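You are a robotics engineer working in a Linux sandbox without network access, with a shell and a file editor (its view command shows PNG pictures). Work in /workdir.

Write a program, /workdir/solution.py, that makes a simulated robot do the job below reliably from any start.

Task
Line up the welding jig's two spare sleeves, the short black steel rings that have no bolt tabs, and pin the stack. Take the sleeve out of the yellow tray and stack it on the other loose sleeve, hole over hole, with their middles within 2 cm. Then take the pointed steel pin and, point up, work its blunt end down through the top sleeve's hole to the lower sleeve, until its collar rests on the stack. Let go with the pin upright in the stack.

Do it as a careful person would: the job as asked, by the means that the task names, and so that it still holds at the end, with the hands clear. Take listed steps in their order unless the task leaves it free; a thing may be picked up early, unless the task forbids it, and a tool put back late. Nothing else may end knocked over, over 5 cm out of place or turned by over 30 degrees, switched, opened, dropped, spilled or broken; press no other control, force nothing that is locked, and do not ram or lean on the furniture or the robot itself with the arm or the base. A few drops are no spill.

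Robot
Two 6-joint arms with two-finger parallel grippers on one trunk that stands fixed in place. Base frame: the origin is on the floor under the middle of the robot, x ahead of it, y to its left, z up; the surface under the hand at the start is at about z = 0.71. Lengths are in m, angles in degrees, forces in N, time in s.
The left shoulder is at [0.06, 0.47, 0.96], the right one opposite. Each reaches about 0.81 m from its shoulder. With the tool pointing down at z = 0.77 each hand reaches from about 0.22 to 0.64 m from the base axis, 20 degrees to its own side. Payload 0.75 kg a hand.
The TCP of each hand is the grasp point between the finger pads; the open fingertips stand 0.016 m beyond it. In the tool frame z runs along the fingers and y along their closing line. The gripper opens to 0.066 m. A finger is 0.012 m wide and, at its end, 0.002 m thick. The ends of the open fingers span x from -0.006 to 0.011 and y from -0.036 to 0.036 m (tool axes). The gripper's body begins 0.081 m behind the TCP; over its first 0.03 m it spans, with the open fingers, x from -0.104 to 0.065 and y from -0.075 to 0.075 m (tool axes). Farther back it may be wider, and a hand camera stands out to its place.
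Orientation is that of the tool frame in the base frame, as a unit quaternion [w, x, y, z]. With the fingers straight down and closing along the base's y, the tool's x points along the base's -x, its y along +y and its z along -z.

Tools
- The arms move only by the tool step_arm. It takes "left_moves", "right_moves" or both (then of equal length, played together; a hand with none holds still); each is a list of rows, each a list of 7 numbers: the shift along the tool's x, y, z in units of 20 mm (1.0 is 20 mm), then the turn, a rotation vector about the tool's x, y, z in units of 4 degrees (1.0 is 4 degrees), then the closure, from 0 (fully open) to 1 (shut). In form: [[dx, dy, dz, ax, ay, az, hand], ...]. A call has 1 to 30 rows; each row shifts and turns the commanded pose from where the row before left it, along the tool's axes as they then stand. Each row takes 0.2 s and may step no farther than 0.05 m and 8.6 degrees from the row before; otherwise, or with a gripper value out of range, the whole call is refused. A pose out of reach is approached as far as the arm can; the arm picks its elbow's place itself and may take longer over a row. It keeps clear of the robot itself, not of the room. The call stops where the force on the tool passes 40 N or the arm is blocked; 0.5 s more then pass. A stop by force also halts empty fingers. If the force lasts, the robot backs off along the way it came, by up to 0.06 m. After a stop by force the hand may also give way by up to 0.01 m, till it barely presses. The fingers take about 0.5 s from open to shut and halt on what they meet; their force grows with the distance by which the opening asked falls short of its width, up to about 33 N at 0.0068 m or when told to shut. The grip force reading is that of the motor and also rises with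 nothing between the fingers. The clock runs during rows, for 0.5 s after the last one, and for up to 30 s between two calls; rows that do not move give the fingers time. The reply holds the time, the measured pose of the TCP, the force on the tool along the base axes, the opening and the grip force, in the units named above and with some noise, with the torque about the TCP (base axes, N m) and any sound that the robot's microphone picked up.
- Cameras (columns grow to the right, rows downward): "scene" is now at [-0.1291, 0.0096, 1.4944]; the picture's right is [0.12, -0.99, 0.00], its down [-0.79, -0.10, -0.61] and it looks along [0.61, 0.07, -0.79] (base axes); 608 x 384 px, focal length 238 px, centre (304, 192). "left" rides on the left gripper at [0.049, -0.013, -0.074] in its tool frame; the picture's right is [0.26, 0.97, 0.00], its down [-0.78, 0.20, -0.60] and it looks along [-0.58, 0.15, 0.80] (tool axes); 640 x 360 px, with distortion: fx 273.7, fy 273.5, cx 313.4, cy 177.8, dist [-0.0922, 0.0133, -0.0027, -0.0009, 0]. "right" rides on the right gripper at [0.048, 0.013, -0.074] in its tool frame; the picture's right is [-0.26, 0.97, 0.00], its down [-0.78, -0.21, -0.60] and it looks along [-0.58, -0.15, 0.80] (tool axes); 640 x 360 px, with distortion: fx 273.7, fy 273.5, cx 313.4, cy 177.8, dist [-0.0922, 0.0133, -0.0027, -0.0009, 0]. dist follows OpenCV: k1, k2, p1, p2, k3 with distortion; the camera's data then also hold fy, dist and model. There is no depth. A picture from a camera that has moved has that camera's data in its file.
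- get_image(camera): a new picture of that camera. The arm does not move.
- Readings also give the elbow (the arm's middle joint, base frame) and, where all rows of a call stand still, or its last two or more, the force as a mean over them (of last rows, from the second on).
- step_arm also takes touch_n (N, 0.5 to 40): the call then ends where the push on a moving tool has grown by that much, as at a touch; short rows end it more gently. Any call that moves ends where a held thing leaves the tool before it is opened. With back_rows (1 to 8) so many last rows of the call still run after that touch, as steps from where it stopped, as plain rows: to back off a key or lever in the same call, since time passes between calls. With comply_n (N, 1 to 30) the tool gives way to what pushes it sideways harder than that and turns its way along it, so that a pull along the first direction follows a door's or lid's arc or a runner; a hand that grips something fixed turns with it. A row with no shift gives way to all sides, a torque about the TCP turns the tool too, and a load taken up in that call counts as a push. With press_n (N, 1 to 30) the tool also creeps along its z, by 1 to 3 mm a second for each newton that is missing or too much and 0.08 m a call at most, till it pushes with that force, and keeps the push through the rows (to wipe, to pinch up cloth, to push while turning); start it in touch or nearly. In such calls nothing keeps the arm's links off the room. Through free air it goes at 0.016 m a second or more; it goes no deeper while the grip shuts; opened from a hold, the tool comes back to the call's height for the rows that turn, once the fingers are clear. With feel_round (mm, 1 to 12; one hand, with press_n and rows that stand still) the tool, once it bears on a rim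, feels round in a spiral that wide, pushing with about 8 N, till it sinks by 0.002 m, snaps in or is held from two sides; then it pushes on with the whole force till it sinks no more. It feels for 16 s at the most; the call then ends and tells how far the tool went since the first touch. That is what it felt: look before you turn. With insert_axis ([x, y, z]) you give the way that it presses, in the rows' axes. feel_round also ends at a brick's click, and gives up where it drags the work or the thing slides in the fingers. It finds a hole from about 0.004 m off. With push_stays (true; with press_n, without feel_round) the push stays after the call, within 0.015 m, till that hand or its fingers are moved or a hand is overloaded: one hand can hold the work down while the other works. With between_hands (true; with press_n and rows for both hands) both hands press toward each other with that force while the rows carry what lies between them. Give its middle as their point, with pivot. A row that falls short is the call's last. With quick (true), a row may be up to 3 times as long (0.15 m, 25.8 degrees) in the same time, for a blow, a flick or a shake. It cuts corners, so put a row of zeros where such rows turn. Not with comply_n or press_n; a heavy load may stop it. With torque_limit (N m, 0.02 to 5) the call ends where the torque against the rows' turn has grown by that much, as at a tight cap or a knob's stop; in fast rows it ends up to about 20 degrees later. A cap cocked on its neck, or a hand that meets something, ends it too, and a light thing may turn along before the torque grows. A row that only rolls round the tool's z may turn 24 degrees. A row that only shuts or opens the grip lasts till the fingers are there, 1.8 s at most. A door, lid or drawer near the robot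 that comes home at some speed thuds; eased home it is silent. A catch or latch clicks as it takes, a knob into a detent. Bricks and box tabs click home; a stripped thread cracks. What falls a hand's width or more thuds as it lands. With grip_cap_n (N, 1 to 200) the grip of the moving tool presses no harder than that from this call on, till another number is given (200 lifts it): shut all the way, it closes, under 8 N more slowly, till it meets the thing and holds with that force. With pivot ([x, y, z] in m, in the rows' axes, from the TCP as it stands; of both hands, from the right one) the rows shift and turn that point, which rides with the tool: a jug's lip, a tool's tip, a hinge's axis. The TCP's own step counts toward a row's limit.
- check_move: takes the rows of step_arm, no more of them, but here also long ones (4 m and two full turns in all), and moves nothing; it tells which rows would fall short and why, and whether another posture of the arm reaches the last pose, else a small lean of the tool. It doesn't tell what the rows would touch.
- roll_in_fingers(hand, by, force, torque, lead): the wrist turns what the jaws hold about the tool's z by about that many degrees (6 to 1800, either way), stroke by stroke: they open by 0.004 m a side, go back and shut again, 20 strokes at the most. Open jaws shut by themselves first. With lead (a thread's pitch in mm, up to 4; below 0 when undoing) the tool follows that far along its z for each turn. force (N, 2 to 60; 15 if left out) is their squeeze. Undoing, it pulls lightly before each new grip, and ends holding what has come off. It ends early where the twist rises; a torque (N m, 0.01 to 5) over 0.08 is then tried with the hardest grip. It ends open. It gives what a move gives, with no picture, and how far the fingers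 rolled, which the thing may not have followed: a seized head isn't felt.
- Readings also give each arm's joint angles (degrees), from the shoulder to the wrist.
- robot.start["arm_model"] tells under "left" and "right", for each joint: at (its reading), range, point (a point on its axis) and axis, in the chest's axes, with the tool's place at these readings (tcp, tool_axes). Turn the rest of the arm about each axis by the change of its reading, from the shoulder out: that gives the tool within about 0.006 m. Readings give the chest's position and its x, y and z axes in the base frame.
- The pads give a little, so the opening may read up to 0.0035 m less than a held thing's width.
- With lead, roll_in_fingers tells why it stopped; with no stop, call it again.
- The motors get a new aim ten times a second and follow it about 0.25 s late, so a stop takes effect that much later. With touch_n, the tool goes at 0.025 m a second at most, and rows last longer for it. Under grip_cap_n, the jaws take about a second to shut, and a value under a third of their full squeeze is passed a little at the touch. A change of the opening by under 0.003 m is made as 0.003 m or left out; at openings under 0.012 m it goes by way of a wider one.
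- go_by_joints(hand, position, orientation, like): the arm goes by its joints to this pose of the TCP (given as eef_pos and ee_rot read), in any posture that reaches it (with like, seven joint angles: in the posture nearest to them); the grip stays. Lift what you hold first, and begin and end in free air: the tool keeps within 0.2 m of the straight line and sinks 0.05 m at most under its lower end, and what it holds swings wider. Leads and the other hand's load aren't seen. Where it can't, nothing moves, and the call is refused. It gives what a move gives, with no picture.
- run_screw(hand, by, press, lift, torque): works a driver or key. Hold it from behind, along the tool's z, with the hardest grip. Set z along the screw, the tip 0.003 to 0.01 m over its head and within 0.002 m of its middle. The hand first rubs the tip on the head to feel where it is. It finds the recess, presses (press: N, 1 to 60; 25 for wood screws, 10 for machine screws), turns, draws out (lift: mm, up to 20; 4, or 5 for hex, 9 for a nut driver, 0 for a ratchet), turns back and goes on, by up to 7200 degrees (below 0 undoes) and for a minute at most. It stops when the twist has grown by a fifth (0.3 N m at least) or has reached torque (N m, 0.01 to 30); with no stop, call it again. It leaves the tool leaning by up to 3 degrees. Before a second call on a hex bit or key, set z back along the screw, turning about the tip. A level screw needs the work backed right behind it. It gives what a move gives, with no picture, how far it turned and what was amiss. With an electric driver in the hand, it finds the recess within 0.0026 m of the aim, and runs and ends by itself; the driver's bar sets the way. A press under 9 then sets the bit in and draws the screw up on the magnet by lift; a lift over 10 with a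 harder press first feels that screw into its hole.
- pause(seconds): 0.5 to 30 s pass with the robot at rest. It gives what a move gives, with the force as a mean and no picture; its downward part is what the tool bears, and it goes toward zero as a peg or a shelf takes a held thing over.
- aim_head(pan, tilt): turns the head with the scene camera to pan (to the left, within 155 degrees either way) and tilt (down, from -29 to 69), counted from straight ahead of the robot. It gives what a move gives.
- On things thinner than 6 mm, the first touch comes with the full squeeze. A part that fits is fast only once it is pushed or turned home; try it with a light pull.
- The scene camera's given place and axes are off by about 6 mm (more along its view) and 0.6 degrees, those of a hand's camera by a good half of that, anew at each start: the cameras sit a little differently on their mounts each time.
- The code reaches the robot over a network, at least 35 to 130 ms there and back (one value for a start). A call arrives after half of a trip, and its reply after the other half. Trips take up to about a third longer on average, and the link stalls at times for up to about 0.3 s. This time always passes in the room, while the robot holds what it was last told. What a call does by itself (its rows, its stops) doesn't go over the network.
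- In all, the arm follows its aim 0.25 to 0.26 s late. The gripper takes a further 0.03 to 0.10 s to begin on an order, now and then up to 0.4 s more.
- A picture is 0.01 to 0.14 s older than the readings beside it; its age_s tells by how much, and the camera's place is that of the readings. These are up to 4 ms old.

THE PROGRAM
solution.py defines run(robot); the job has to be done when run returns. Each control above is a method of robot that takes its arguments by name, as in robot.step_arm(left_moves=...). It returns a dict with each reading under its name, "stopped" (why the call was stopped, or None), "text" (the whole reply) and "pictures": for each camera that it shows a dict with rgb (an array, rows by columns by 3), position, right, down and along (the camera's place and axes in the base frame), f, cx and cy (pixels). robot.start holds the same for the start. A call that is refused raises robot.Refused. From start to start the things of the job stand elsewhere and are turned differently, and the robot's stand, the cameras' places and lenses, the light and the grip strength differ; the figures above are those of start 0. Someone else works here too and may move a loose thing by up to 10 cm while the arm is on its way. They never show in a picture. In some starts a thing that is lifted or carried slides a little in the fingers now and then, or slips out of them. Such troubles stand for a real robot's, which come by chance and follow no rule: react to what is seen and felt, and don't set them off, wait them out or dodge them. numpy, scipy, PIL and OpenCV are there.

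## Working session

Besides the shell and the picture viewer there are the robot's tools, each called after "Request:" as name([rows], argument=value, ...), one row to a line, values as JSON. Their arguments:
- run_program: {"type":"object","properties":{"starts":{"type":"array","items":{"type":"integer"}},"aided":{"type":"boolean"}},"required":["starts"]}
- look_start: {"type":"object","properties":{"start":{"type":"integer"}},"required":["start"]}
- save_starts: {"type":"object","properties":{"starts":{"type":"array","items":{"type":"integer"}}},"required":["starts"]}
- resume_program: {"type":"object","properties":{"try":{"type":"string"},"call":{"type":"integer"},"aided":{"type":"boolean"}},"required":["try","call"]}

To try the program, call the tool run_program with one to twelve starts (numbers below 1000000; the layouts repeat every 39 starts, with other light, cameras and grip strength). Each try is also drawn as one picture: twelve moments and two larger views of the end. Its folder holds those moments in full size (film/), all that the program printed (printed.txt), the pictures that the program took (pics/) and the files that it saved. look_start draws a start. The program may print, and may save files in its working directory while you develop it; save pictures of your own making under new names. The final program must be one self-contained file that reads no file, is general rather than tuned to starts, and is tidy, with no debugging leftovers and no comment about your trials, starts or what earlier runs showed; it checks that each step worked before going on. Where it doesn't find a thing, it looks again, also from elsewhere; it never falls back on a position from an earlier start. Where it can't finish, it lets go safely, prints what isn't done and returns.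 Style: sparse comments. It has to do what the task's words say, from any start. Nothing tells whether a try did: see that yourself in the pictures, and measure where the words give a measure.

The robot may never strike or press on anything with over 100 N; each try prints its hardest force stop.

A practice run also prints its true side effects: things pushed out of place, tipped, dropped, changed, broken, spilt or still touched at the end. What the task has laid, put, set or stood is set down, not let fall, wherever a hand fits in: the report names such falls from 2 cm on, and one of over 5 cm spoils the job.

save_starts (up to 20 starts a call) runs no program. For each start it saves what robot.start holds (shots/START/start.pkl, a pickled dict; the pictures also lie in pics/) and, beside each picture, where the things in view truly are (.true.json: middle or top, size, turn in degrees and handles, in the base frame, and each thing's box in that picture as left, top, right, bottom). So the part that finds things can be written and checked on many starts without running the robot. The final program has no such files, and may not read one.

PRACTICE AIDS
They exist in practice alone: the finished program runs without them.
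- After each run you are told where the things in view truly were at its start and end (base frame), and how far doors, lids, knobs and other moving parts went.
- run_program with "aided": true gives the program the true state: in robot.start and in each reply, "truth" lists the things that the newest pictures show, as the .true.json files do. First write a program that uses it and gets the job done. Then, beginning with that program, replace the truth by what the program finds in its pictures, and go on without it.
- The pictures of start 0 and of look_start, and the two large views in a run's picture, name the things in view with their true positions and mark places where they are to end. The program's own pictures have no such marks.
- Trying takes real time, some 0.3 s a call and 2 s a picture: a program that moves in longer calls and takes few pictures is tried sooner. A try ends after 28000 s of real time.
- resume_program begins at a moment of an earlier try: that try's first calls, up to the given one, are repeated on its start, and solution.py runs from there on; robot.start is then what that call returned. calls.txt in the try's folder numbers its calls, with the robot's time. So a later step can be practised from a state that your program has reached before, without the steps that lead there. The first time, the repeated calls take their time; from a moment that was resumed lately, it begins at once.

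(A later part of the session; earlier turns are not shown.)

```bash
cd /workdir; ls; wc -l src/*; cat build.sh; cat src/a_base.py src/b_hand.py
```

```text
__pycache__
build.sh
caps.txt
devhooks.py
e1.py
e2.py
e3.py
e4.py
e5.py
e6.py
exp1.py
exp10.py
exp2.py
exp3.py
exp4.py
exp5.py
exp6.py
exp7.py
exp8.py
exp9.py
fit.py
kin.py
kinds.txt
lay.pkl
lib0.py
mc.py
mont.py
off.py
pics
res.py
runs
sfm.py
shim.py
shots
solution.py
src
src_bak1
src_bak2
src_bak3
start0
sub.py
t1.py
t10.py
t11.py
t12.py
t13.py
t14.py
t15.py
t16.py
t17.py
t18.py
t19.py
t2.py
t20.py
t21.py
t22.py
t23.py
t24.py
t25.py
t26.py
t27.py
t28.py
t29.py
t3.py
t30.py
t31.py
t32.py
t33.py
t34.py
t35.py
t36.py
t37.py
t38.py
t39.py
t4.py
t5.py
t6.py
t7.py
t8.py
t9.py
v
  356 src/a_base.py
  279 src/b_hand.py
  193 src/c_scene.py
  564 src/d_job.py
 1392 total
#!/bin/bash
cd /workdir
python3 - "$@" <<'P'
import glob,sys
s='\n\n\n'.join(open(f).read().strip('\n') for f in sorted(glob.glob('src/[a-x]_*.py')))+'\n'
if 'final' not in sys.argv:
    s+=open('shim.py').read()
    for f in sys.argv[1:]: s+='\n'+open(f).read()
open('solution.py','w').write(s); compile(s,'solution.py','exec'); print(len(s.splitlines()),'lines')
P
"""Stack the jig's two spare sleeves and pin the stack.

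The joint readings are biased, so each hand first calibrates itself from its own pictures.
Sleeves and pin are then measured by fitting their outlines, and every fit is made by eye.
Lengths are in metres and angles in radians; a pose is a 4 x 4 matrix in the base frame.
"""
from copy import copy
from itertools import product

import cv2
import numpy as np
from scipy.linalg import block_diag
from scipy.ndimage import gaussian_filter1d
from scipy.optimize import least_squares, lsq_linear
from scipy.spatial import ConvexHull
from scipy.spatial.distance import cdist
from scipy.spatial.transform import Rotation

DEG = np.pi / 180
UP = np.array([0.0, 0.0, 1.0])
TABLE = 0.71
DECK_EDGE, DECK_TOP = 0.177, 0.835
OPENING = 0.066
FIRM, LIGHT = 200, 1  # caps on the squeeze, in newtons

# Turned parts as convex pieces of (radius, height) profile, listed from the top down.
SLEEVE_HEIGHT, SLEEVE_RADIUS, MOUTH_RADIUS, SEAM = 0.030, 0.020, 0.0093, 0.002
SLEEVE = [[(0.0189, 0.0), (0.0197, 0.001), (0.0197, 0.029), (0.0189, 0.030)]]
COLLAR_TOP = 0.0358
PIN = [[(0.009, COLLAR_TOP), (0.009, 0.0639), (0.003, 0.080)],
       [(0.013, 0.0302), (0.013, 0.0352)],
       [(0.0058, 0.0), (0.008, 0.0028), (0.008, 0.030)]]

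# The left gripper in its tool frame; the right one mirrors it in y.
FINGER_EDGES = np.array([[(12.7, -36, 6.6), (21.6, -39.7, -22)], [(-5.7, -33, -23.7), (-3.3, -33, 9)],
                         [(22.2, 34, -25.1), (11.8, 34, 8.8)], [(-2.3, 33, 8.5), (-8.1, 33, -17.1)]]) / 1000
FINGER = np.array([(10, 0, 16), (-2, 0, 16), (10, 3, 16), (-2, 3, 16), (-8, 0, -15), (-10, 4, -45),
                   (34, 16, -42), (28, 42, -45), (-22, 8, -60), (-22, 42, -60)]) / 1000
FINGERTIP, PAD = np.array([0.004, 0.0, 0.016]), np.array([0.003, 0.0, 0.006])
PALM = np.array(list(product((-35, 40), (-80, 80), (-80, -45)))) / 1000
BODY = np.array(list(product((-108, 69), (-80, 80), (-250, -77)))) / 1000
FINGER_FACES, PALM_FACES, BODY_FACES = (ConvexHull(corners).equations for corners in (FINGER, PALM, BODY))

# Tolerances of a pose: shifts along, and turns about, the base axes.
SNUG = np.array([0.001, 0.001, 0.002, 1 * DEG, 1 * DEG, 2 * DEG])
LOOSE = np.array([0.005, 0.005, 0.004, 3 * DEG, 3 * DEG, 4 * DEG])


class Trouble(Exception):
    """A step did not work."""


class BadHold(Trouble):
    """A step cannot work with the part held as it is."""


def unit(v):
    return v / np.linalg.norm(v, axis=-1, keepdims=True)


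def norm(v):
    return float(np.linalg.norm(v))


def norm_max(vectors):
    return np.linalg.norm(vectors, axis=-1).max()


def level_distance(a, b):
    return norm((a - b)[:2])


def wrap(angle):
    return (angle + np.pi) % (2 * np.pi) - np.pi


def rot(vector):
    return cv2.Rodrigues(np.asarray(vector, float))[0]


def rotvec(matrix):
    return Rotation.from_matrix(matrix).as_rotvec()


def frame(origin=(0, 0, 0), axes=np.eye(3)):
    pose = np.eye(4)
    pose[:3, :3], pose[:3, 3] = axes, origin
    return pose


def inverse(pose):
    return frame(-pose[:3, :3].T @ pose[:3, 3], pose[:3, :3].T)


def apply(pose, points):
    return points @ pose[:3, :3].T + pose[:3, 3]


def raised(pose, height):
    return frame(UP * height) @ pose


def backed(pose, distance):
    return pose @ frame(-UP * distance)


def turn_about(point, vector):
    axes = rot(vector)
    return frame(point - axes @ point, axes)


def difference(goal, pose):
    return np.r_[goal[:3, 3] - pose[:3, 3], rotvec(goal[:3, :3] @ pose[:3, :3].T)]


def turn_between(a, b):
    axis = np.cross(a, b)
    return axis * np.arctan2(norm(axis), a @ b) / max(norm(axis), 1e-12)


def leaning(heading, lean):
    """Tool axes with a level closing line, the fingers tipped from straight down toward a heading."""
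    return rot(UP * heading) @ rot([0, -lean, 0]) @ np.diag([-1.0, 1.0, -1.0])


def circle(radius, height, count=48):
    angle = np.arange(count) * 2 * np.pi / count
    return np.c_[radius * np.cos(angle), radius * np.sin(angle), np.full(count, height)]


def sample(image, pixels):
    flat = np.asarray(pixels, np.float32).reshape(-1, pixels.shape[-2], 2)
    return cv2.remap(image, flat, None, cv2.INTER_LINEAR).reshape(pixels.shape[:-1])


def find_edges(image, pixels, normals, signs, reach):
    """Distance along each normal to the best edge of the given sign (0: either), and a weight."""
    steps = np.arange(-reach - 2, reach + 2.1, 0.5)
    line = pixels[:, None] + steps[:, None] * normals[:, None]
    side = (normals[:, ::-1] * [1, -1])[:, None]
    profile = np.mean([sample(image, line + k * side) for k in (-1, 0, 1)], axis=0)
    slopes = 2 * gaussian_filter1d([profile, profile ** 2.2], 1.4, axis=2, order=1)
    strength, slope = np.where(signs[:, None] == 0, np.abs(slopes), slopes * signs[:, None])
    peaks = (slope >= np.roll(slope, 1, 1)) & (slope > np.roll(slope, -1, 1)) & (np.abs(steps) <= reach)
    score = peaks * np.sqrt(np.maximum(strength, 0)) * np.exp(-0.7 * (steps / reach) ** 2)
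    best, rows = np.clip(score.argmax(1), 1, len(steps) - 2), np.arange(len(pixels))
    before, top, after = (slope[rows, best + k] for k in (-1, 0, 1))
    shift = np.clip(0.25 * (after - before) / np.maximum(2 * top - before - after, 1e-6), -0.5, 0.5)
    return steps[best] + shift, np.clip((strength[rows, best] - 2) / 6, 0, 1) * peaks[rows, best]


class View:
    """A picture with the state of the hand that took it."""

    def __init__(self, picture, hand=None):
        self.hand, self.rgb = hand, picture["rgb"]
        red, green, blue = np.moveaxis(self.rgb.astype(np.float32), 2, 0)
        self.grey = (red + green) / 2
        self.yellow = np.clip((np.minimum(red, 1.3 * green) / (blue + 12) - 1.4) / 0.6, 0, 1)
        self.focal = np.array([picture["f"], picture.get("fy", picture["f"])])
        self.centre = np.array([picture["cx"], picture["cy"]])
        self.lens = np.array(picture.get("dist", [0] * 5), float)
        self.fingers = np.zeros(self.grey.shape, np.uint8)
        if hand is None:
            self.pose = camera_pose(picture)
        else:
            self.joints, self.gap = hand.joints.copy(), hand.gap
            self.refresh()
        self.shade = self.grey / np.percentile(self.grey[self.fingers == 0], 70)
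        self.dark = np.clip((0.6 - self.shade) / 0.2, 0, 1) * (1 - self.yellow * (self.shade > 0.25))

    def refresh(self):
        self.tool = self.hand.forward(self.joints + self.hand.bias)
        self.pose = self.tool @ self.hand.mount
        self.fingers[:] = 0
        for side in (1, -1):
            finger = apply(inverse(self.hand.mount), (FINGER + [0, self.gap / 2, 0]) * [1, side, 1])
            ends = [(a, b) for a in finger for b in finger]
            self.fill(self.fingers, np.vstack([np.linspace(a, b, 5) for a, b in ends]))

    def pixels(self, points):
        """Pixels of points given in the camera's frame."""
        flat = np.clip(points[..., :2] / np.maximum(points[..., 2:], 1e-3), -2.0, 2.0)
        x, y = flat[..., 0], flat[..., 1]
        k1, k2, p1, p2, k3 = self.lens
        r2 = x * x + y * y
        gain = 1 + r2 * (k1 + r2 * (k2 + r2 * k3))
        bent = [x * gain + 2 * p1 * x * y + p2 * (r2 + 2 * x * x), y * gain + p1 * (r2 + 2 * y * y) + 2 * p2 * x * y]
        return np.stack(bent, axis=-1) * self.focal + self.centre

    def project(self, points):
        return self.pixels(apply(inverse(self.pose), points))

    def rays(self, pixels):
        flat = (np.asarray(pixels, float) - self.centre) / self.focal
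        rays = np.c_[flat, np.ones(len(flat))]
        for _ in range(8):
            rays[:, :2] += (pixels - self.pixels(rays)) / self.focal
        return rays

    def fill(self, mask, points):
        """Mark the hull of points, given in the camera's frame, with a small margin."""
        if points[:, 2].max() > 0.01:
            hull = cv2.convexHull(np.round(self.pixels(points[points[:, 2] > 0.005])).astype(np.int32))
            cv2.fillConvexPoly(mask, hull, 1)
            cv2.polylines(mask, [hull], True, 1, 4)

    def mask(self, parts):
        mask = self.fingers.copy()
        for part in parts:
            for piece in part.pieces():
                self.fill(mask, apply(part.seen_from(self), piece))
        return mask

    def shows(self, points, mask):
        """Which points, given in the camera's frame, are in the picture and not behind the mask or the robot's deck."""
        pixels, eye, rays = self.pixels(points), self.pose[:3, 3], points @ self.pose[:3, :3].T
        inside = np.all((pixels > 3) & (pixels < np.array(mask.shape[::-1]) - 4), axis=-1) & (points[..., 2] > 0.03)
        column, row = np.moveaxis(np.where(inside[..., None], np.round(pixels), 0).astype(int), -1, 0)
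        to_deck = (DECK_TOP - eye[2]) / np.minimum(rays[..., 2], -1e-6)
        behind_deck = (to_deck > 0) & (to_deck < 1) & (eye[0] + to_deck * rays[..., 0] < DECK_EDGE + 0.003)
        return inside & (mask[row, column] == 0) & ~behind_deck


def camera_pose(picture):
    axes = np.array([picture["right"], picture["down"], picture["along"]]).T
    return frame(picture["position"], Rotation.from_matrix(axes).as_matrix())


class Part:
    """A sleeve, bush or pin. Its pose is that of its foot, in the tool frame while a hand holds it.

    Up to the height sunk, its outline is hidden by the ring that it stands in or on.
    """

    def __init__(self, shape, pose, sunk=0.0):
        self.shape, self.local, self.holder = shape, pose, None
        self.match, self.sunk = 0.0, sunk

    @property
    def pose(self):
        return self.holder.pose @ self.local if self.holder else self.local

    @property
    def foot(self):
        return self.pose[:3, 3]

    @property
    def axis(self):
        return self.pose[:3, 2]

    @property
    def middle(self):
        return self.at(self.shape[0][-1][1] / 2)

    @property
    def upright(self):
        return self.axis[2] > 0.97

    def at(self, height):
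        return self.foot + height * self.axis

    def hand_over(self, holder):
        self.local, self.holder = inverse(holder.pose) @ self.pose if holder else self.pose, holder

    def points(self):
        return apply(self.pose, np.vstack(self.pieces()))

    def seen_from(self, view):
        return inverse(view.hand.mount if self.holder else view.pose) @ self.local

    def pieces(self):
        return [np.vstack([circle(*corner) for corner in piece]) for piece in self.shape]

    def hidden_by(self, parts):
        """Those of the parts that may hide this one: all but the rings that it stands in or on."""
        return [part for part in parts if part is not self and (
            part.holder or part.shape is PIN or level_distance(part.foot, self.foot) > 0.02 or part.foot[2] > self.foot[2] + 0.02)]

    def share_shown(self, view, others=()):
        return view.shows(apply(self.seen_from(view), np.vstack(self.pieces())), view.mask(others)).mean()

    def outline(self, view, others=()):
        """Points on the visible edges, in the part's frame, with their pixels, normals and signs."""
        to_camera = self.seen_from(view)
        if to_camera[2, 3] < 0.03:
            return None
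        mask, eye = view.mask(others), inverse(to_camera)[:3, 3]
        loops = list(zip(self.pieces(), (0, 1, 0) if self.shape is PIN else (1,)))
        if eye[2] < SLEEVE_HEIGHT:
            loops.reverse()
        if self.shape is SLEEVE and eye[2] > SLEEVE_HEIGHT + 0.015:
            loops.append((circle(MOUTH_RADIUS, SLEEVE_HEIGHT), 1))
        found = []
        for piece, sign in loops:
            seen = apply(to_camera, piece)
            flat = (seen[:, :2] / np.maximum(seen[:, 2:], 1e-3) * view.focal).astype(np.float32)
            order = cv2.convexHull(flat, returnPoints=False)[:, 0]
            order = np.r_[order, order[0]]
            run = np.r_[0, np.cumsum(np.linalg.norm(np.diff(flat[order], axis=0), axis=1))]
            marks = np.linspace(0, run[-1], int(np.clip(run[-1] / 2.5, 12, 200)), endpoint=False)
            points = np.stack([np.interp(marks, run, axis) for axis in piece[order].T], axis=1)
            pixels = view.pixels(apply(to_camera, points))
            normals = unit(np.roll(pixels, -1, 0) - np.roll(pixels, 1, 0) + 1e-9)[:, ::-1] * [1, -1]
            keep = view.shows(apply(to_camera, points), mask) & (points[:, 2] >= self.sunk - 1e-6)
            signs = np.full(len(points), sign)
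            if np.ptp(piece[:, 2]) == 0:
                keep &= points[:, :2] @ unit(eye[:2]) > -0.003  # the mouth's far side shows its chamfer instead
            elif self.shape is SLEEVE:
                signs[points[:, 2] > SLEEVE_HEIGHT - 0.0015] = 0  # the top face may outshine what lies behind it
            found.append((points[keep], pixels[keep], normals[keep], signs[keep]))
            if self.shape is PIN:
                view.fill(mask, seen)
        found = [np.concatenate(column) for column in zip(*found)]
        return found if len(found[0]) >= 10 else None

    def fit(self, views, across=0.01, along=0.01, tilt=0.1 * DEG, reach=10, others=()):
        """Move the part onto its edges in the pictures; across, along and tilt say how far it may be off.

        These count from the vertical, or from a held part's axis. Returns the share of the outline that lies on an edge.
        """
        start = self.local.copy()
        up = UP if self.holder else start[2, :3]
        vertical, level = np.outer(up, up), np.eye(3) - np.outer(up, up)
        trust = block_diag(level / across ** 2 + vertical / along ** 2,
                           (level / tilt ** 2 + vertical / (15 * DEG) ** 2)[:2, :2], 400.0)
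        bloom, self.match = 0.0, 0.0
        for span in (reach, reach, 0.6 * reach, 0.4 * reach, 3, 2.5, 2.5):
            span = max(span, 2.5)
            rows = [self.edge_rows(view, span, others) for view in views]
            rows = [row for row in rows if row is not None]
< truncated lines 429-436 >
... 2) ** 2 / max(width, 1.0) ** 2
                step = np.linalg.solve(slopes.T * weight @ slopes + trust, slopes.T * weight @ gaps + trust @ prior)
            self.local, bloom = self.local @ frame(step[:3], rot([step[3], step[4], 0])), step[5]
            self.match = float(np.mean((np.abs(gaps - slopes @ step) < 1.0) & (weights > 0.1)))
        return self.match

    def edge_rows(self, view, reach, others):
        outline = self.outline(view, others)
        if outline is None:
            return None
        points, pixels, normals, signs = outline
        gaps, weights = find_edges(view.grey, pixels, normals, signs, reach)
        to_camera, tiny = self.seen_from(view), 1e-5
        moves = [points + tiny * e for e in np.eye(3)] + [points + tiny * np.cross(e, points) for e in np.eye(3)[:2]]
        slopes = [np.sum((view.pixels(apply(to_camera, moved)) - pixels) * normals, axis=1) / tiny for moved in moves]
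        return np.stack(slopes + [signs], axis=1), gaps, weights


class Hand:
    """One arm with its camera. Moves are commanded as changes from the measured joint angles."""

    JOINTS = [0, 1, 3, 4, 5, 6]
    REACH = 0.596

    def __init__(self, robot, side):
        self.robot, self.side = robot, side
        self.mirror = 1 if side == "left" else -1
        model, chest = robot.start["arm_model"][side], np.array(robot.start["chest position"])
        self.zero = np.radians(model["at"])[self.JOINTS]
        self.limits = np.radians(model["range"])[self.JOINTS]
        self.pivots = np.array(model["point"])[self.JOINTS] + chest
        self.axes = unit(np.array(model["axis"])[self.JOINTS])
        self.tcp = frame(model["tcp"] + chest, Rotation.from_matrix(np.array(model["tool_axes"]).T).as_matrix())
        self.shoulder, self.wrist_length = self.pivots[1], norm(self.tcp[:3, 3] - self.pivots[4])
        self.bias, self.closure, self.squeeze = np.zeros(6), 0.0, FIRM
        self.note(robot.start)
        self.command = self.joints.copy()
        self.mount = inverse(self.pose) @ camera_pose(robot.start["pictures"][side])
        self.calibrated, self.view, self.free_lag = False, None, 0.4 * DEG

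    def forward(self, joints, jacobian=False):
        pose, axes, pivots = np.eye(4), [], []
        for axis, pivot, angle in zip(self.axes, self.pivots, joints - self.zero):
            axes.append(pose[:3, :3] @ axis)
            pivots.append(apply(pose, pivot))
            pose = pose @ turn_about(pivot, axis * angle)
        pose = pose @ self.tcp
        if jacobian:
            return pose, np.c_[np.cross(axes, pose[:3, 3] - np.array(pivots)), axes].T
        return pose

    def note(self, reply):
        w, x, y, z = reply[self.side + "_ee_rot"]
        read = frame(reply[self.side + "_eef_pos"], Rotation.from_quat([x, y, z, w]).as_matrix())
        joints = np.radians(reply[self.side + "_joint angles"])[self.JOINTS]
        pose, jacobian = self.forward(joints, True)
        weight = np.repeat([20.0, 3.0], 3)
        system = np.vstack([jacobian * weight[:, None], np.eye(6)])
        self.joints = joints + np.linalg.lstsq(system, np.r_[difference(read, pose) * weight, np.zeros(6)])[0]
        self.gap = reply[self.side + "_grip_width"]

    @property
    def pose(self):
        return self.forward(self.joints + self.bias)

    def bearing(self, point):
        return np.arctan2(point[1] - self.shoulder[1], point[0] - self.shoulder[0])

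    def wrist(self, pose):
        return apply(pose, -UP * self.wrist_length)

    def stretch(self, pose):
        return norm(self.wrist(pose) - self.shoulder)

    def lifted(self, pose, level):
        """The pose raised to a level, and drawn in if it would be out of reach there."""
        pose = raised(pose, max(level - pose[2, 3], 0))
        return frame(unit(self.shoulder - self.wrist(pose)) * max(self.stretch(pose) - self.REACH, 0)) @ pose

    def solve(self, pose, margin=(0.1, 0.05, 0.1, 0.1, 0.1, 0.1)):
        """True joint angles for a pose, with the elbow up and the wrist bent forward; None if out of reach."""
        if self.stretch(pose) > self.REACH + 0.006:
            return None
        joints = np.array([-self.bearing(self.wrist(pose)), 0.5, 1.5, 0.0, 0.8, 0.0])
        joints[5] = wrap(joints[0] + np.arctan2(-pose[0, 1], pose[1, 1]))
        for _ in range(40):
            now, jacobian = self.forward(joints, True)
            error = difference(pose, now)
            if np.abs(error).max() < 1e-5:
                if joints[4] < 0:
                    joints[3:] = joints[3:] * [1, -1, 1] + [np.pi, 0, np.pi]
                joints = wrap(joints)
                return joints if np.all(np.abs(joints - self.limits.mean(1)) < np.ptp(self.limits, 1) / 2 - margin) else None
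            step = np.linalg.solve(jacobian.T @ jacobian + 1e-6 * np.eye(6), jacobian.T @ error)
            joints += step * min(1, 0.4 / np.abs(step).max())
        return None

    def rows(self, path):
        poses = [self.forward(joints) for joints in path]
        steps = [inverse(a) @ b for a, b in zip(poses, poses[1:])]
        return [[*(s[:3, 3] / 0.02).tolist(), *(rotvec(s[:3, :3]) / (4 * DEG)).tolist(), self.closure] for s in steps]

    def send(self, path, **options):
        """Command these joint angles, one set a row."""
        for first in range(0, len(path), 30):
            piece = [self.command, *path[first:first + 30]]
            reply = self.robot.step_arm(**{self.side + "_moves": self.rows(piece)}, **options)
            self.note(reply)
            self.command = piece[-1]
            if reply["stopped"] or "out of reach" in reply["text"] or np.abs(self.command - self.joints).max() > 8 * DEG:
                self.command = self.joints.copy()
                raise Trouble(f"the {self.side} arm did not get there: {reply['stopped'] or 'out of reach'}")

    @property
    def lag(self):
        """How far the shoulder trails its command: free_lag as it sinks freely, more as the hand bears down."""
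        return self.command[1] - self.joints[1]

    def slack(self, joints):
        """The change of lag that friction asks for before the shoulder reverses; it grows with the arm's weight."""
        return 4.2 * DEG * level_distance(self.forward(joints)[:3, 3], self.shoulder) - 0.2 * DEG

    def play(self, goals, pace=0.03):
        """Go by the joints through true joint angles, at most pace a row."""
        path, now, way = [self.command], self.joints + self.bias, 0
        for goal in goals:
            lag, step = path[-1][1] - (now - self.bias)[1], goal - now
            if abs(step[1]) > 0.03 * DEG:
                way = np.sign(step[1])
                taut = self.free_lag - (0.25 * DEG if way > 0 else self.slack(now))
                if (taut - lag) * way > 0.05 * DEG:
                    path.append(path[-1] + np.eye(6)[1] * np.clip(taut - lag, -3.2 * DEG, 3.2 * DEG))
            sizes = np.abs(self.rows(np.linspace(path[-1], path[-1] + step, 9)))
            count = 8 * max(norm_max(sizes[:, :3]) * 0.02 / pace, norm_max(sizes[:, 3:6]) * 4 / 7)
            path += list(np.linspace(path[-1], path[-1] + step, int(count) + 2)[1:])
            now = goal
        before = self.joints
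        self.send(path[1:] + path[-1:])
        if way > 0 and self.joints[1] - before[1] > 0.15 * DEG:
            self.free_lag = min(self.lag, 0.8 * DEG)

    def route(self, poses):
        goals = [self.solve(pose, 0.02) for pose in poses]
        if any(goal is None for goal in goals):
            raise Trouble(f"a pose is out of the {self.side} arm's reach")
        return goals

    def go(self, *poses, pace=0.03):
        self.play(self.route(poses), pace)

    def accepts(self, poses, margin=0.005):
        """Whether the robot finds the way through these poses clear of itself, with a margin to its deck."""
        path = [self.command]
        for pose in poses:
            goal = self.solve(frame([-margin, 0, -margin / 2]) @ pose, 0.02)
            if goal is None:
                return False
            path += list(np.linspace(path[-1], goal - self.bias, 30 // len(poses) + 1)[1:])
        return "every row is in reach" in self.robot.check_move(**{self.side + "_moves": self.rows(path)})["text"]

    def error(self, goal, point):
        return difference(goal @ frame(point), self.pose @ frame(point))

    def nudge(self, goal, point, least=-np.inf):
        """One feedback step of a point of the tool toward its goal; the shoulder sinks by least or more."""
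        pose, jacobian = self.forward(self.joints + self.bias, True)
        jacobian[:3] += np.cross(jacobian[3:].T, pose[:3, :3] @ point).T
        weight = 1 / np.array([0.0003, 0.0003, 0.0005, 0.6 * DEG, 0.6 * DEG, 2 * DEG])
        target = self.error(goal, point) * [0.7, 0.7, 1, 0.5, 0.5, 0.5] * weight
        bounds = (np.where(np.arange(6) == 1, least, -np.inf), np.inf)
        system = np.vstack([jacobian * weight[:, None], np.eye(6) / DEG])
        step = lsq_linear(system, np.r_[target, np.zeros(6)], bounds, method="bvls").x
        self.play([self.joints + self.bias + step], 0.01)

    def move(self, goal, point=PAD, tolerance=LOOSE):
        """Go to a pose and work a point of the tool to within a tolerance of its place."""
        if np.abs(self.error(goal, point) / LOOSE).max() > 1.5:
            self.go(goal, pace=0.015)
        for _ in range(8):
            if np.abs(self.error(goal, point) / tolerance).max() < 1:
                break
            if self.lag > 2 * DEG:
                raise Trouble("something is in the hand's way")
            self.nudge(goal, point)

    def rise(self, level):
        if self.pose[2, 3] < level:
            self.go(self.lifted(self.pose, level), pace=0.02)

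    def park(self):
        self.rise(TABLE + 0.17)
        self.go(frame((0.3, 0.4 * self.mirror, 1.0), leaning(0, 0)))

    def lift(self, point, height):
        """Raise a point of the tool along the vertical."""
        start = self.pose
        for _ in range(40):
            risen = -self.error(start, point)[2]
            if risen > height:
                return
            self.nudge(raised(start, risen + np.clip(risen / 2, 0.002, 0.005)), point)
        raise Trouble("the hand does not rise")

    def sink(self, goal, point, depth):
        """Lower a point of the tool along the vertical through its goal, at most by depth beyond it.

        Returns the height over the goal at which it stopped, or bore on something.
        """
        height, stall = -self.error(goal, point)[2], 0.0
        for _ in range(80):
            if height < -depth or stall > (0.005 if height < 0.002 else 0.012):
                break
            step = max(np.clip(height / 5, 0.001, 0.003), stall / 3)
            self.nudge(raised(goal, height - step), point, 0.05 * DEG)
            height, before = -self.error(goal, point)[2], height
            stall = max(stall + step - 2.5 * (before - height), 0.0)
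        return height

    def grip(self, opening, squeeze=FIRM):
        """Ease the shoulder, so that the hand stays put, and set the fingers."""
        eased = self.command - np.eye(6)[1] * max(self.lag - self.free_lag + 0.4 * DEG, 0)
        self.send([eased])
        self.closure = float(1 - opening / OPENING)
        if squeeze == self.squeeze:
            self.send([eased] * 5)
        else:
            self.squeeze = squeeze
            self.send([eased] * 12, grip_cap_n=squeeze)

    def look(self):
        self.view = View(self.robot.get_image(camera=self.side)["pictures"][self.side], self)
        return self.view

    def find_fingers(self, views):
        """Shift the camera on its mount till the open fingers lie where the pictures show them."""
        brightest = np.max([view.grey for view in views], axis=0)
        lines = FINGER_EDGES * [1, self.mirror, 1]
        points = np.linspace(lines[:, 0], lines[:, 1], 30, axis=1)
        for reach in (30, 20, 8, 3, 3):
            def pixels(shift):
                return views[0].pixels(apply(inverse(frame(shift) @ self.mount), points))
            now = pixels(np.zeros(3))
            normals = unit(np.gradient(now, axis=1))[..., ::-1].reshape(-1, 2) * [1, -1] * -self.mirror
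            gaps, weights = find_edges(brightest, now.reshape(-1, 2), normals, np.ones(len(normals)), reach)
            fit = least_squares(lambda s: weights * (np.sum((pixels(s) - now).reshape(-1, 2) * normals, 1) - gaps),
                                np.zeros(3), x_scale=1e-3, loss="soft_l1")
            self.mount = frame(fit.x) @ self.mount
        return np.mean(np.abs(fit.fun) < 2)

    def calibrate(self, views):
        """Find the joint biases and the camera's skew that make the pictures agree with one another."""
        if self.find_fingers(views) < 0.6:
            return False
        sift, matcher = cv2.SIFT_create(1200, contrastThreshold=0.012), cv2.BFMatcher()
        features, pairs = [], []
        for view in views:
            view.refresh()
            free = 1 - cv2.dilate(view.fingers, np.ones((11, 11), np.uint8))
            points, codes = sift.detectAndCompute(cv2.cvtColor(view.rgb, cv2.COLOR_RGB2GRAY), free)
            features.append((view.rays(cv2.KeyPoint_convert(points) - 0.25), codes) if len(points) > 10 else None)
        for i, j in zip(*np.triu_indices(len(views), 1)):
            if features[i] is None or features[j] is None:
                continue
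            found = matcher.knnMatch(features[i][1], features[j][1], k=2)
            found = np.array([(a.queryIdx, a.trainIdx) for a, b in found if a.distance < 0.72 * b.distance])
            if len(found) >= 12:
                pairs.append((i, j, features[i][0][found[:, 0]], features[j][0][found[:, 1]]))
        if len(pairs) < len(views):
            return False
        spread = np.array([0.1, 0.3, 0.3, 2.5, 3.0, 4.0, 0.4, 0.4, 0.4]) * DEG
        mount = self.mount

        def misfit(x):
            skewed = turn_about(FINGERTIP, x[6:] * spread[6:]) @ mount
            poses = [self.forward(view.joints + x[:6] * spread[:6]) @ skewed for view in views]
            errors = []
            for i, j, a, b in pairs:
                between = inverse(poses[i]) @ poses[j]
                essential = np.cross(between[:3, 3], between[:3, :3].T).T
                eb, ea = b @ essential.T, a @ essential
                errors.append(np.sum(a * eb, 1) / np.linalg.norm(np.c_[eb[:, :2], ea[:, :2]], axis=1))
            return np.concatenate(errors) * views[0].focal[0]

        def cost(x, width):
            scaled = misfit(x) / width
            return np.r_[0.3 * scaled / np.sqrt(1 + scaled ** 2), x]

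        x = np.zeros(9)
        for width in (12, 4, 1.5, 0.7):
            x = least_squares(cost, x, args=(width,), max_nfev=15).x
        self.bias, self.mount = x[:6] * spread[:6], turn_about(FINGERTIP, x[6:] * spread[6:]) @ mount
        for view in views:
            view.refresh()
        self.calibrated = np.sum(np.abs(misfit(x)) < 1.5) > 20 * len(views)
        return self.calibrated
```

```bash
cd /workdir; cat src/c_scene.py
```

```text
def evidence(views, points, layer, parts=()):
    """The mean of a layer ("dark" or "yellow") at points over the views that show them, and its weight."""
    total, weight = 0.0, 1e-6
    for view in views:
        seen = apply(inverse(view.pose), points)
        share = view.shows(seen, view.mask(parts)) * np.clip((0.55 - np.linalg.norm(seen, axis=-1)) / 0.2, 0, 1)
        total, weight = total + share * sample(getattr(view, layer), view.pixels(seen)), weight + share
    return total / weight, weight


class TopView:
    """A layer of the pictures as it would look from above, if all of it lay at one height over the bench."""

    CELL = 0.002
    X, Y = np.mgrid[-23:24, -23:24] * CELL

    def __init__(self, views, layer, centre, span, height, parts=()):
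        steps = np.arange(-span, span, self.CELL)
        self.grid = np.stack(np.meshgrid(centre[0] + steps, centre[1] + steps, [TABLE + height]), axis=-1)[:, :, 0].swapaxes(0, 1)
        self.values, weight = evidence(views, self.grid, layer, parts)
        self.known = np.minimum(weight, 1.0) * (self.grid[..., 0] > DECK_EDGE)

    def mean(self, region):
        """The mean over a region of (X, Y) around each place; what is unseen counts as zero in part."""
        kernel = region.astype(float)
        return cv2.filter2D(self.values * self.known, -1, kernel) / (cv2.filter2D(self.known, -1, kernel) + 0.1 * kernel.sum())

    def peaks(self, score, least, count):
        cells = np.argwhere((score == cv2.dilate(score, np.ones((13, 13)))) & (score > least))
        return sorted(map(tuple, cells), key=lambda cell: -score[cell])[:count]


def dark_spots(views, centre, span, height, radius, parts, count):
    """Places where a dark thing of about this radius stands out, best first."""
    top = TopView(views, "dark", centre, span, height, parts)
    distance = np.hypot(top.X, top.Y) / radius
    score = top.mean(distance <= 1) - top.mean((distance >= 1.5) & (distance <= 2.2))
    return [top.grid[cell] for cell in top.peaks(score, 0.25, count)]


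def dark_bands(views, centre, span, parts):
    """Places where a thin dark band crosses something lighter, as on a lying pin, each with its direction."""
    top = TopView(views, "shade", centre, span, 0.02, parts)
    yaws, scores = np.arange(0, 180, 15) * DEG, []
    for yaw in yaws:
        along, across = top.X * np.cos(yaw) + top.Y * np.sin(yaw), np.abs(top.Y * np.cos(yaw) - top.X * np.sin(yaw))
        sides = np.minimum(*(top.mean((np.abs(along - end) < 0.006) & (across < 0.007)) for end in (-0.012, 0.012)))
        scores.append(sides / (top.mean((np.abs(along) < 0.0025) & (across < 0.011)) + 0.05) * (top.known > 0.5))
    return [(top.grid[cell], yaws[np.argmax(scores, axis=0)[cell]]) for cell in top.peaks(np.max(scores, axis=0), 1.1, 10)]


def agreement(part, views, others=(), doubt=1e-6):
    """How well the part matches in the single views, each a few millimetres off; doubt counts as so many misses."""
    matches = [copy(part).fit([view], 0.003, 0.001, reach=4, others=others) for view in views
               if norm(view.pose[:3, 3] - part.foot) < 0.45 and part.share_shown(view, others) > 0.6]
    return sum(matches) / (len(matches) + doubt)


def find_rings(views):
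    """The sleeves and bushes that stand on the bench, and the pin that stands in one of them, if any."""
    rings, pins = [], []
    for spot in dark_spots(views, (0.45, 0.05), 0.4, 0.016, SLEEVE_RADIUS, (), 16):
        near = [view for view in views if norm(view.pose[:3, 3] - spot) < 0.45]
        ring = Part(SLEEVE, frame(spot - 0.015 * UP))
        ring.fit(near, along=0.002, reach=14)
        pin = Part(PIN, ring.pose.copy(), COLLAR_TOP)
        pin.fit(near, 0.004, 0.002, reach=6)
        pin.match = agreement(pin, near, doubt=1)
        inside = [pin] if pin.match > 0.55 else []
        if (agreement(ring, near, inside) > (0.4 if inside else 0.65) and abs(ring.middle[2] - spot[2]) < 0.012
                and all(norm(ring.foot - other.foot) > 0.03 for other in rings)):
            rings.append(ring)
            pins += inside
    return rings, max(pins, key=lambda pin: pin.match, default=None)


def surroundings(ring, views, layer, parts):
    """A layer's values on the bench close around a ring, and away from the other parts."""
    points = ring.foot + np.vstack([circle(radius, 0.005, 90) for radius in np.arange(0.023, 0.0345, 0.001)])
    values, weight = evidence(views, points[None], layer, [ring, *parts])
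    apart = [np.linalg.norm(points - part.foot, axis=1) > 0.038 for part in parts if level_distance(part.foot, ring.foot) > 0.03]
    return values[0][np.all([weight[0] > 0.2, *apart], axis=0)]


def has_tabs(ring, views, parts):
    """Whether black bolt tabs lie around a ring, or too little is seen there to tell."""
    shades = surroundings(ring, views, "shade", parts)
    return len(shades) < 350 or np.percentile(shades, 3) < 0.42 * np.median(shades)


def in_tray(ring, views, parts):
    yellow = surroundings(ring, views, "yellow", parts)
    return len(yellow) > 100 and yellow.mean() > 0.6


def face_contrast(sleeve, views, others):
    """How much lighter the end taken for the top is than its hole; a sleeve's underside is open and dark."""
    ratios, weights = [1.7], [0.01]
    for view in views:
        facing = unit(view.pose[:3, 3] - sleeve.at(SLEEVE_HEIGHT)) @ sleeve.axis
        if facing > 0.15 and sleeve.share_shown(view, others) > 0.8:
            seen = copy(sleeve)
            seen.fit([view], 0.003, 0.001, reach=4, others=others)
            rims = apply(seen.pose, np.array([circle(0.0145, SLEEVE_HEIGHT), circle(0.005, SLEEVE_HEIGHT)]))
            face, hole = np.percentile(sample(view.shade, view.project(rims)), 30, axis=1) + 0.02
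            ratios.append(face / hole)
            weights.append(facing)
    return np.average(ratios, weights=weights)


def right_way_round(sleeve, views, others):
    """The sleeve, or the same one end for end, whichever has its top face where the pictures show it."""
    other = Part(SLEEVE, sleeve.pose @ frame(UP * SLEEVE_HEIGHT, rot([np.pi, 0, 0])))
    other.match = sleeve.match
    return sleeve if sleeve.sunk else max(sleeve, other, key=lambda part: face_contrast(part, views, others))


def guesses(shape, views, centre, span, others):
    """Where a part of this shape may be: on the bench any way up, or in or on one of the other rings."""
    def placed(point, height, yaw=0.0, tilt=0.0, sunk=0.0):
        axes = rot(UP * yaw) @ rot([0, tilt, 0])
        return Part(shape, frame(point - height * axes[:, 2], axes), sunk)

    rings = [ring for ring in others if ring.shape is SLEEVE and ring.upright and not ring.holder]
    for ring in rings:
        if level_distance(ring.foot, centre) < span:
            yield placed(ring.at(SLEEVE_HEIGHT), 0, sunk=SEAM)
            if shape is PIN:
                yield placed(ring.foot, 0, sunk=COLLAR_TOP)
    if shape is PIN:
        for spot in dark_spots(views, centre, span, 0.033, 0.013, others, 5) + [np.r_[centre[:2], TABLE + 0.033]]:
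            yield placed(spot, 0.033)
        for (spot, yaw), back in product(dark_bands(views, centre, span, others), (0, np.pi)):
            yield placed(spot - 0.006 * UP, 0.033, yaw + back, 98 * DEG)
    else:
        for spot in dark_spots(views, centre, span, 0.02, SLEEVE_RADIUS, others, 8):
            yield placed(spot, 0.018)
            yield placed(spot, 0.012, 0, np.pi)
            yield from (placed(spot, 0.015, yaw * DEG, 90 * DEG) for yaw in range(0, 180, 30))
        for spot in dark_spots(views, centre, span, 0.045, SLEEVE_RADIUS, others, 3):
            yield placed(spot, 0.015, sunk=SEAM)


def sightings(shape, views, centre, span, others):
    """Parts of this shape that the pictures show within span of the centre, besides the others; best first."""
    found = []
    for part in guesses(shape, views, centre, span, others):
        hiding, level = part.hidden_by(others), part.middle[2]
        near = sorted(views, key=lambda view: norm(view.pose[:3, 3] - part.middle))
        near = [view for view in near if part.share_shown(view, hiding) > 0.6][:10]
        along, tilt = (0.003, 0.1 * DEG) if abs(part.axis[2]) > 0.97 else (0.01, 15 * DEG)
        if len(near) < 2 or part.fit(near[:5], 0.01, along, tilt, 14, hiding) < 0.3:
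            continue
        part.match = agreement(part, near[:5], hiding)
        if (part.match < 0.5 or abs(part.middle[2] - level) > (0.009 if part.sunk else 0.02)
                or any(other.shape is shape and norm((other.middle - part.middle) / [0.034, 0.034, 0.024]) < 1 for other in others)):
            continue
        part = right_way_round(part, near, hiding) if shape is SLEEVE else part
        if shape is PIN or part.sunk or not part.upright or not has_tabs(part, views, others):
            found.append(part)
    return sorted(found, key=lambda part: -part.match - 0.2 * (part.sunk > 0 and part.match > 0.7))


def find_tray(views, inside):
    """Points on the walls of the yellow tray that lies around a point."""
    top = TopView(views, "yellow", inside, 0.22, 0.034)
    mask = cv2.morphologyEx(np.uint8((top.values > 0.7) & (top.known > 0.2)), cv2.MORPH_OPEN, np.ones((5, 5)))
    outlines = cv2.findContours(mask, cv2.RETR_EXTERNAL, cv2.CHAIN_APPROX_NONE)[0]
    if not outlines:
        raise Trouble("the yellow tray was not found")
    box = cv2.boxPoints(cv2.minAreaRect(max(outlines, key=cv2.contourArea)))
    corners = np.c_[box[:, ::-1] * top.CELL, np.zeros(4)] + top.grid[0, 0]
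    rim = np.linspace(corners, np.roll(corners, 1, axis=0), 30).reshape(-1, 3)
    inner = rim + 0.009 * unit(corners.mean(0) - rim)
    return np.vstack([rim, inner, inner - 0.015 * UP])


def free_spots(views, obstacles, far_limit, hand, other):
    """Bare places on the bench that one hand reaches with ease, and the other at all; best first."""
    top = TopView(views, "shade", (0.45, 0.0), 0.25, 0.0)
    distance = np.hypot(top.X, top.Y)
    rough = np.abs(top.mean(distance < 0.003) - top.mean(distance < 0.01)) > 0.06
    room = cv2.distanceTransform(np.uint8(~rough & (top.known > 0.5)), cv2.DIST_L2, 5)[::5, ::5].ravel() * top.CELL
    spots = top.grid[::5, ::5].reshape(-1, 3)
    room = np.minimum(room + 0.02, cdist(spots[:, :2], obstacles[:, :2]).min(axis=1))
    near, far = cdist([hand.shoulder[:2], other.shoulder[:2]], spots[:, :2])
    score = (np.minimum(room, 0.08) - 0.2 * np.abs(near - 0.48) - 0.3 * np.maximum(far - 0.66, 0)
             - 0.5 * np.abs(spots[:, 0] - np.clip(spots[:, 0], 0.33, far_limit - 0.03)))
    found = [spots[score.argmax()]]
    for index in np.argsort(-score):
        if room[index] > 0.04 and score[index] > 0 and len(found) < 6 and cdist([spots[index]], found).min() > 0.055:
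            found.append(spots[index])
    return found
```

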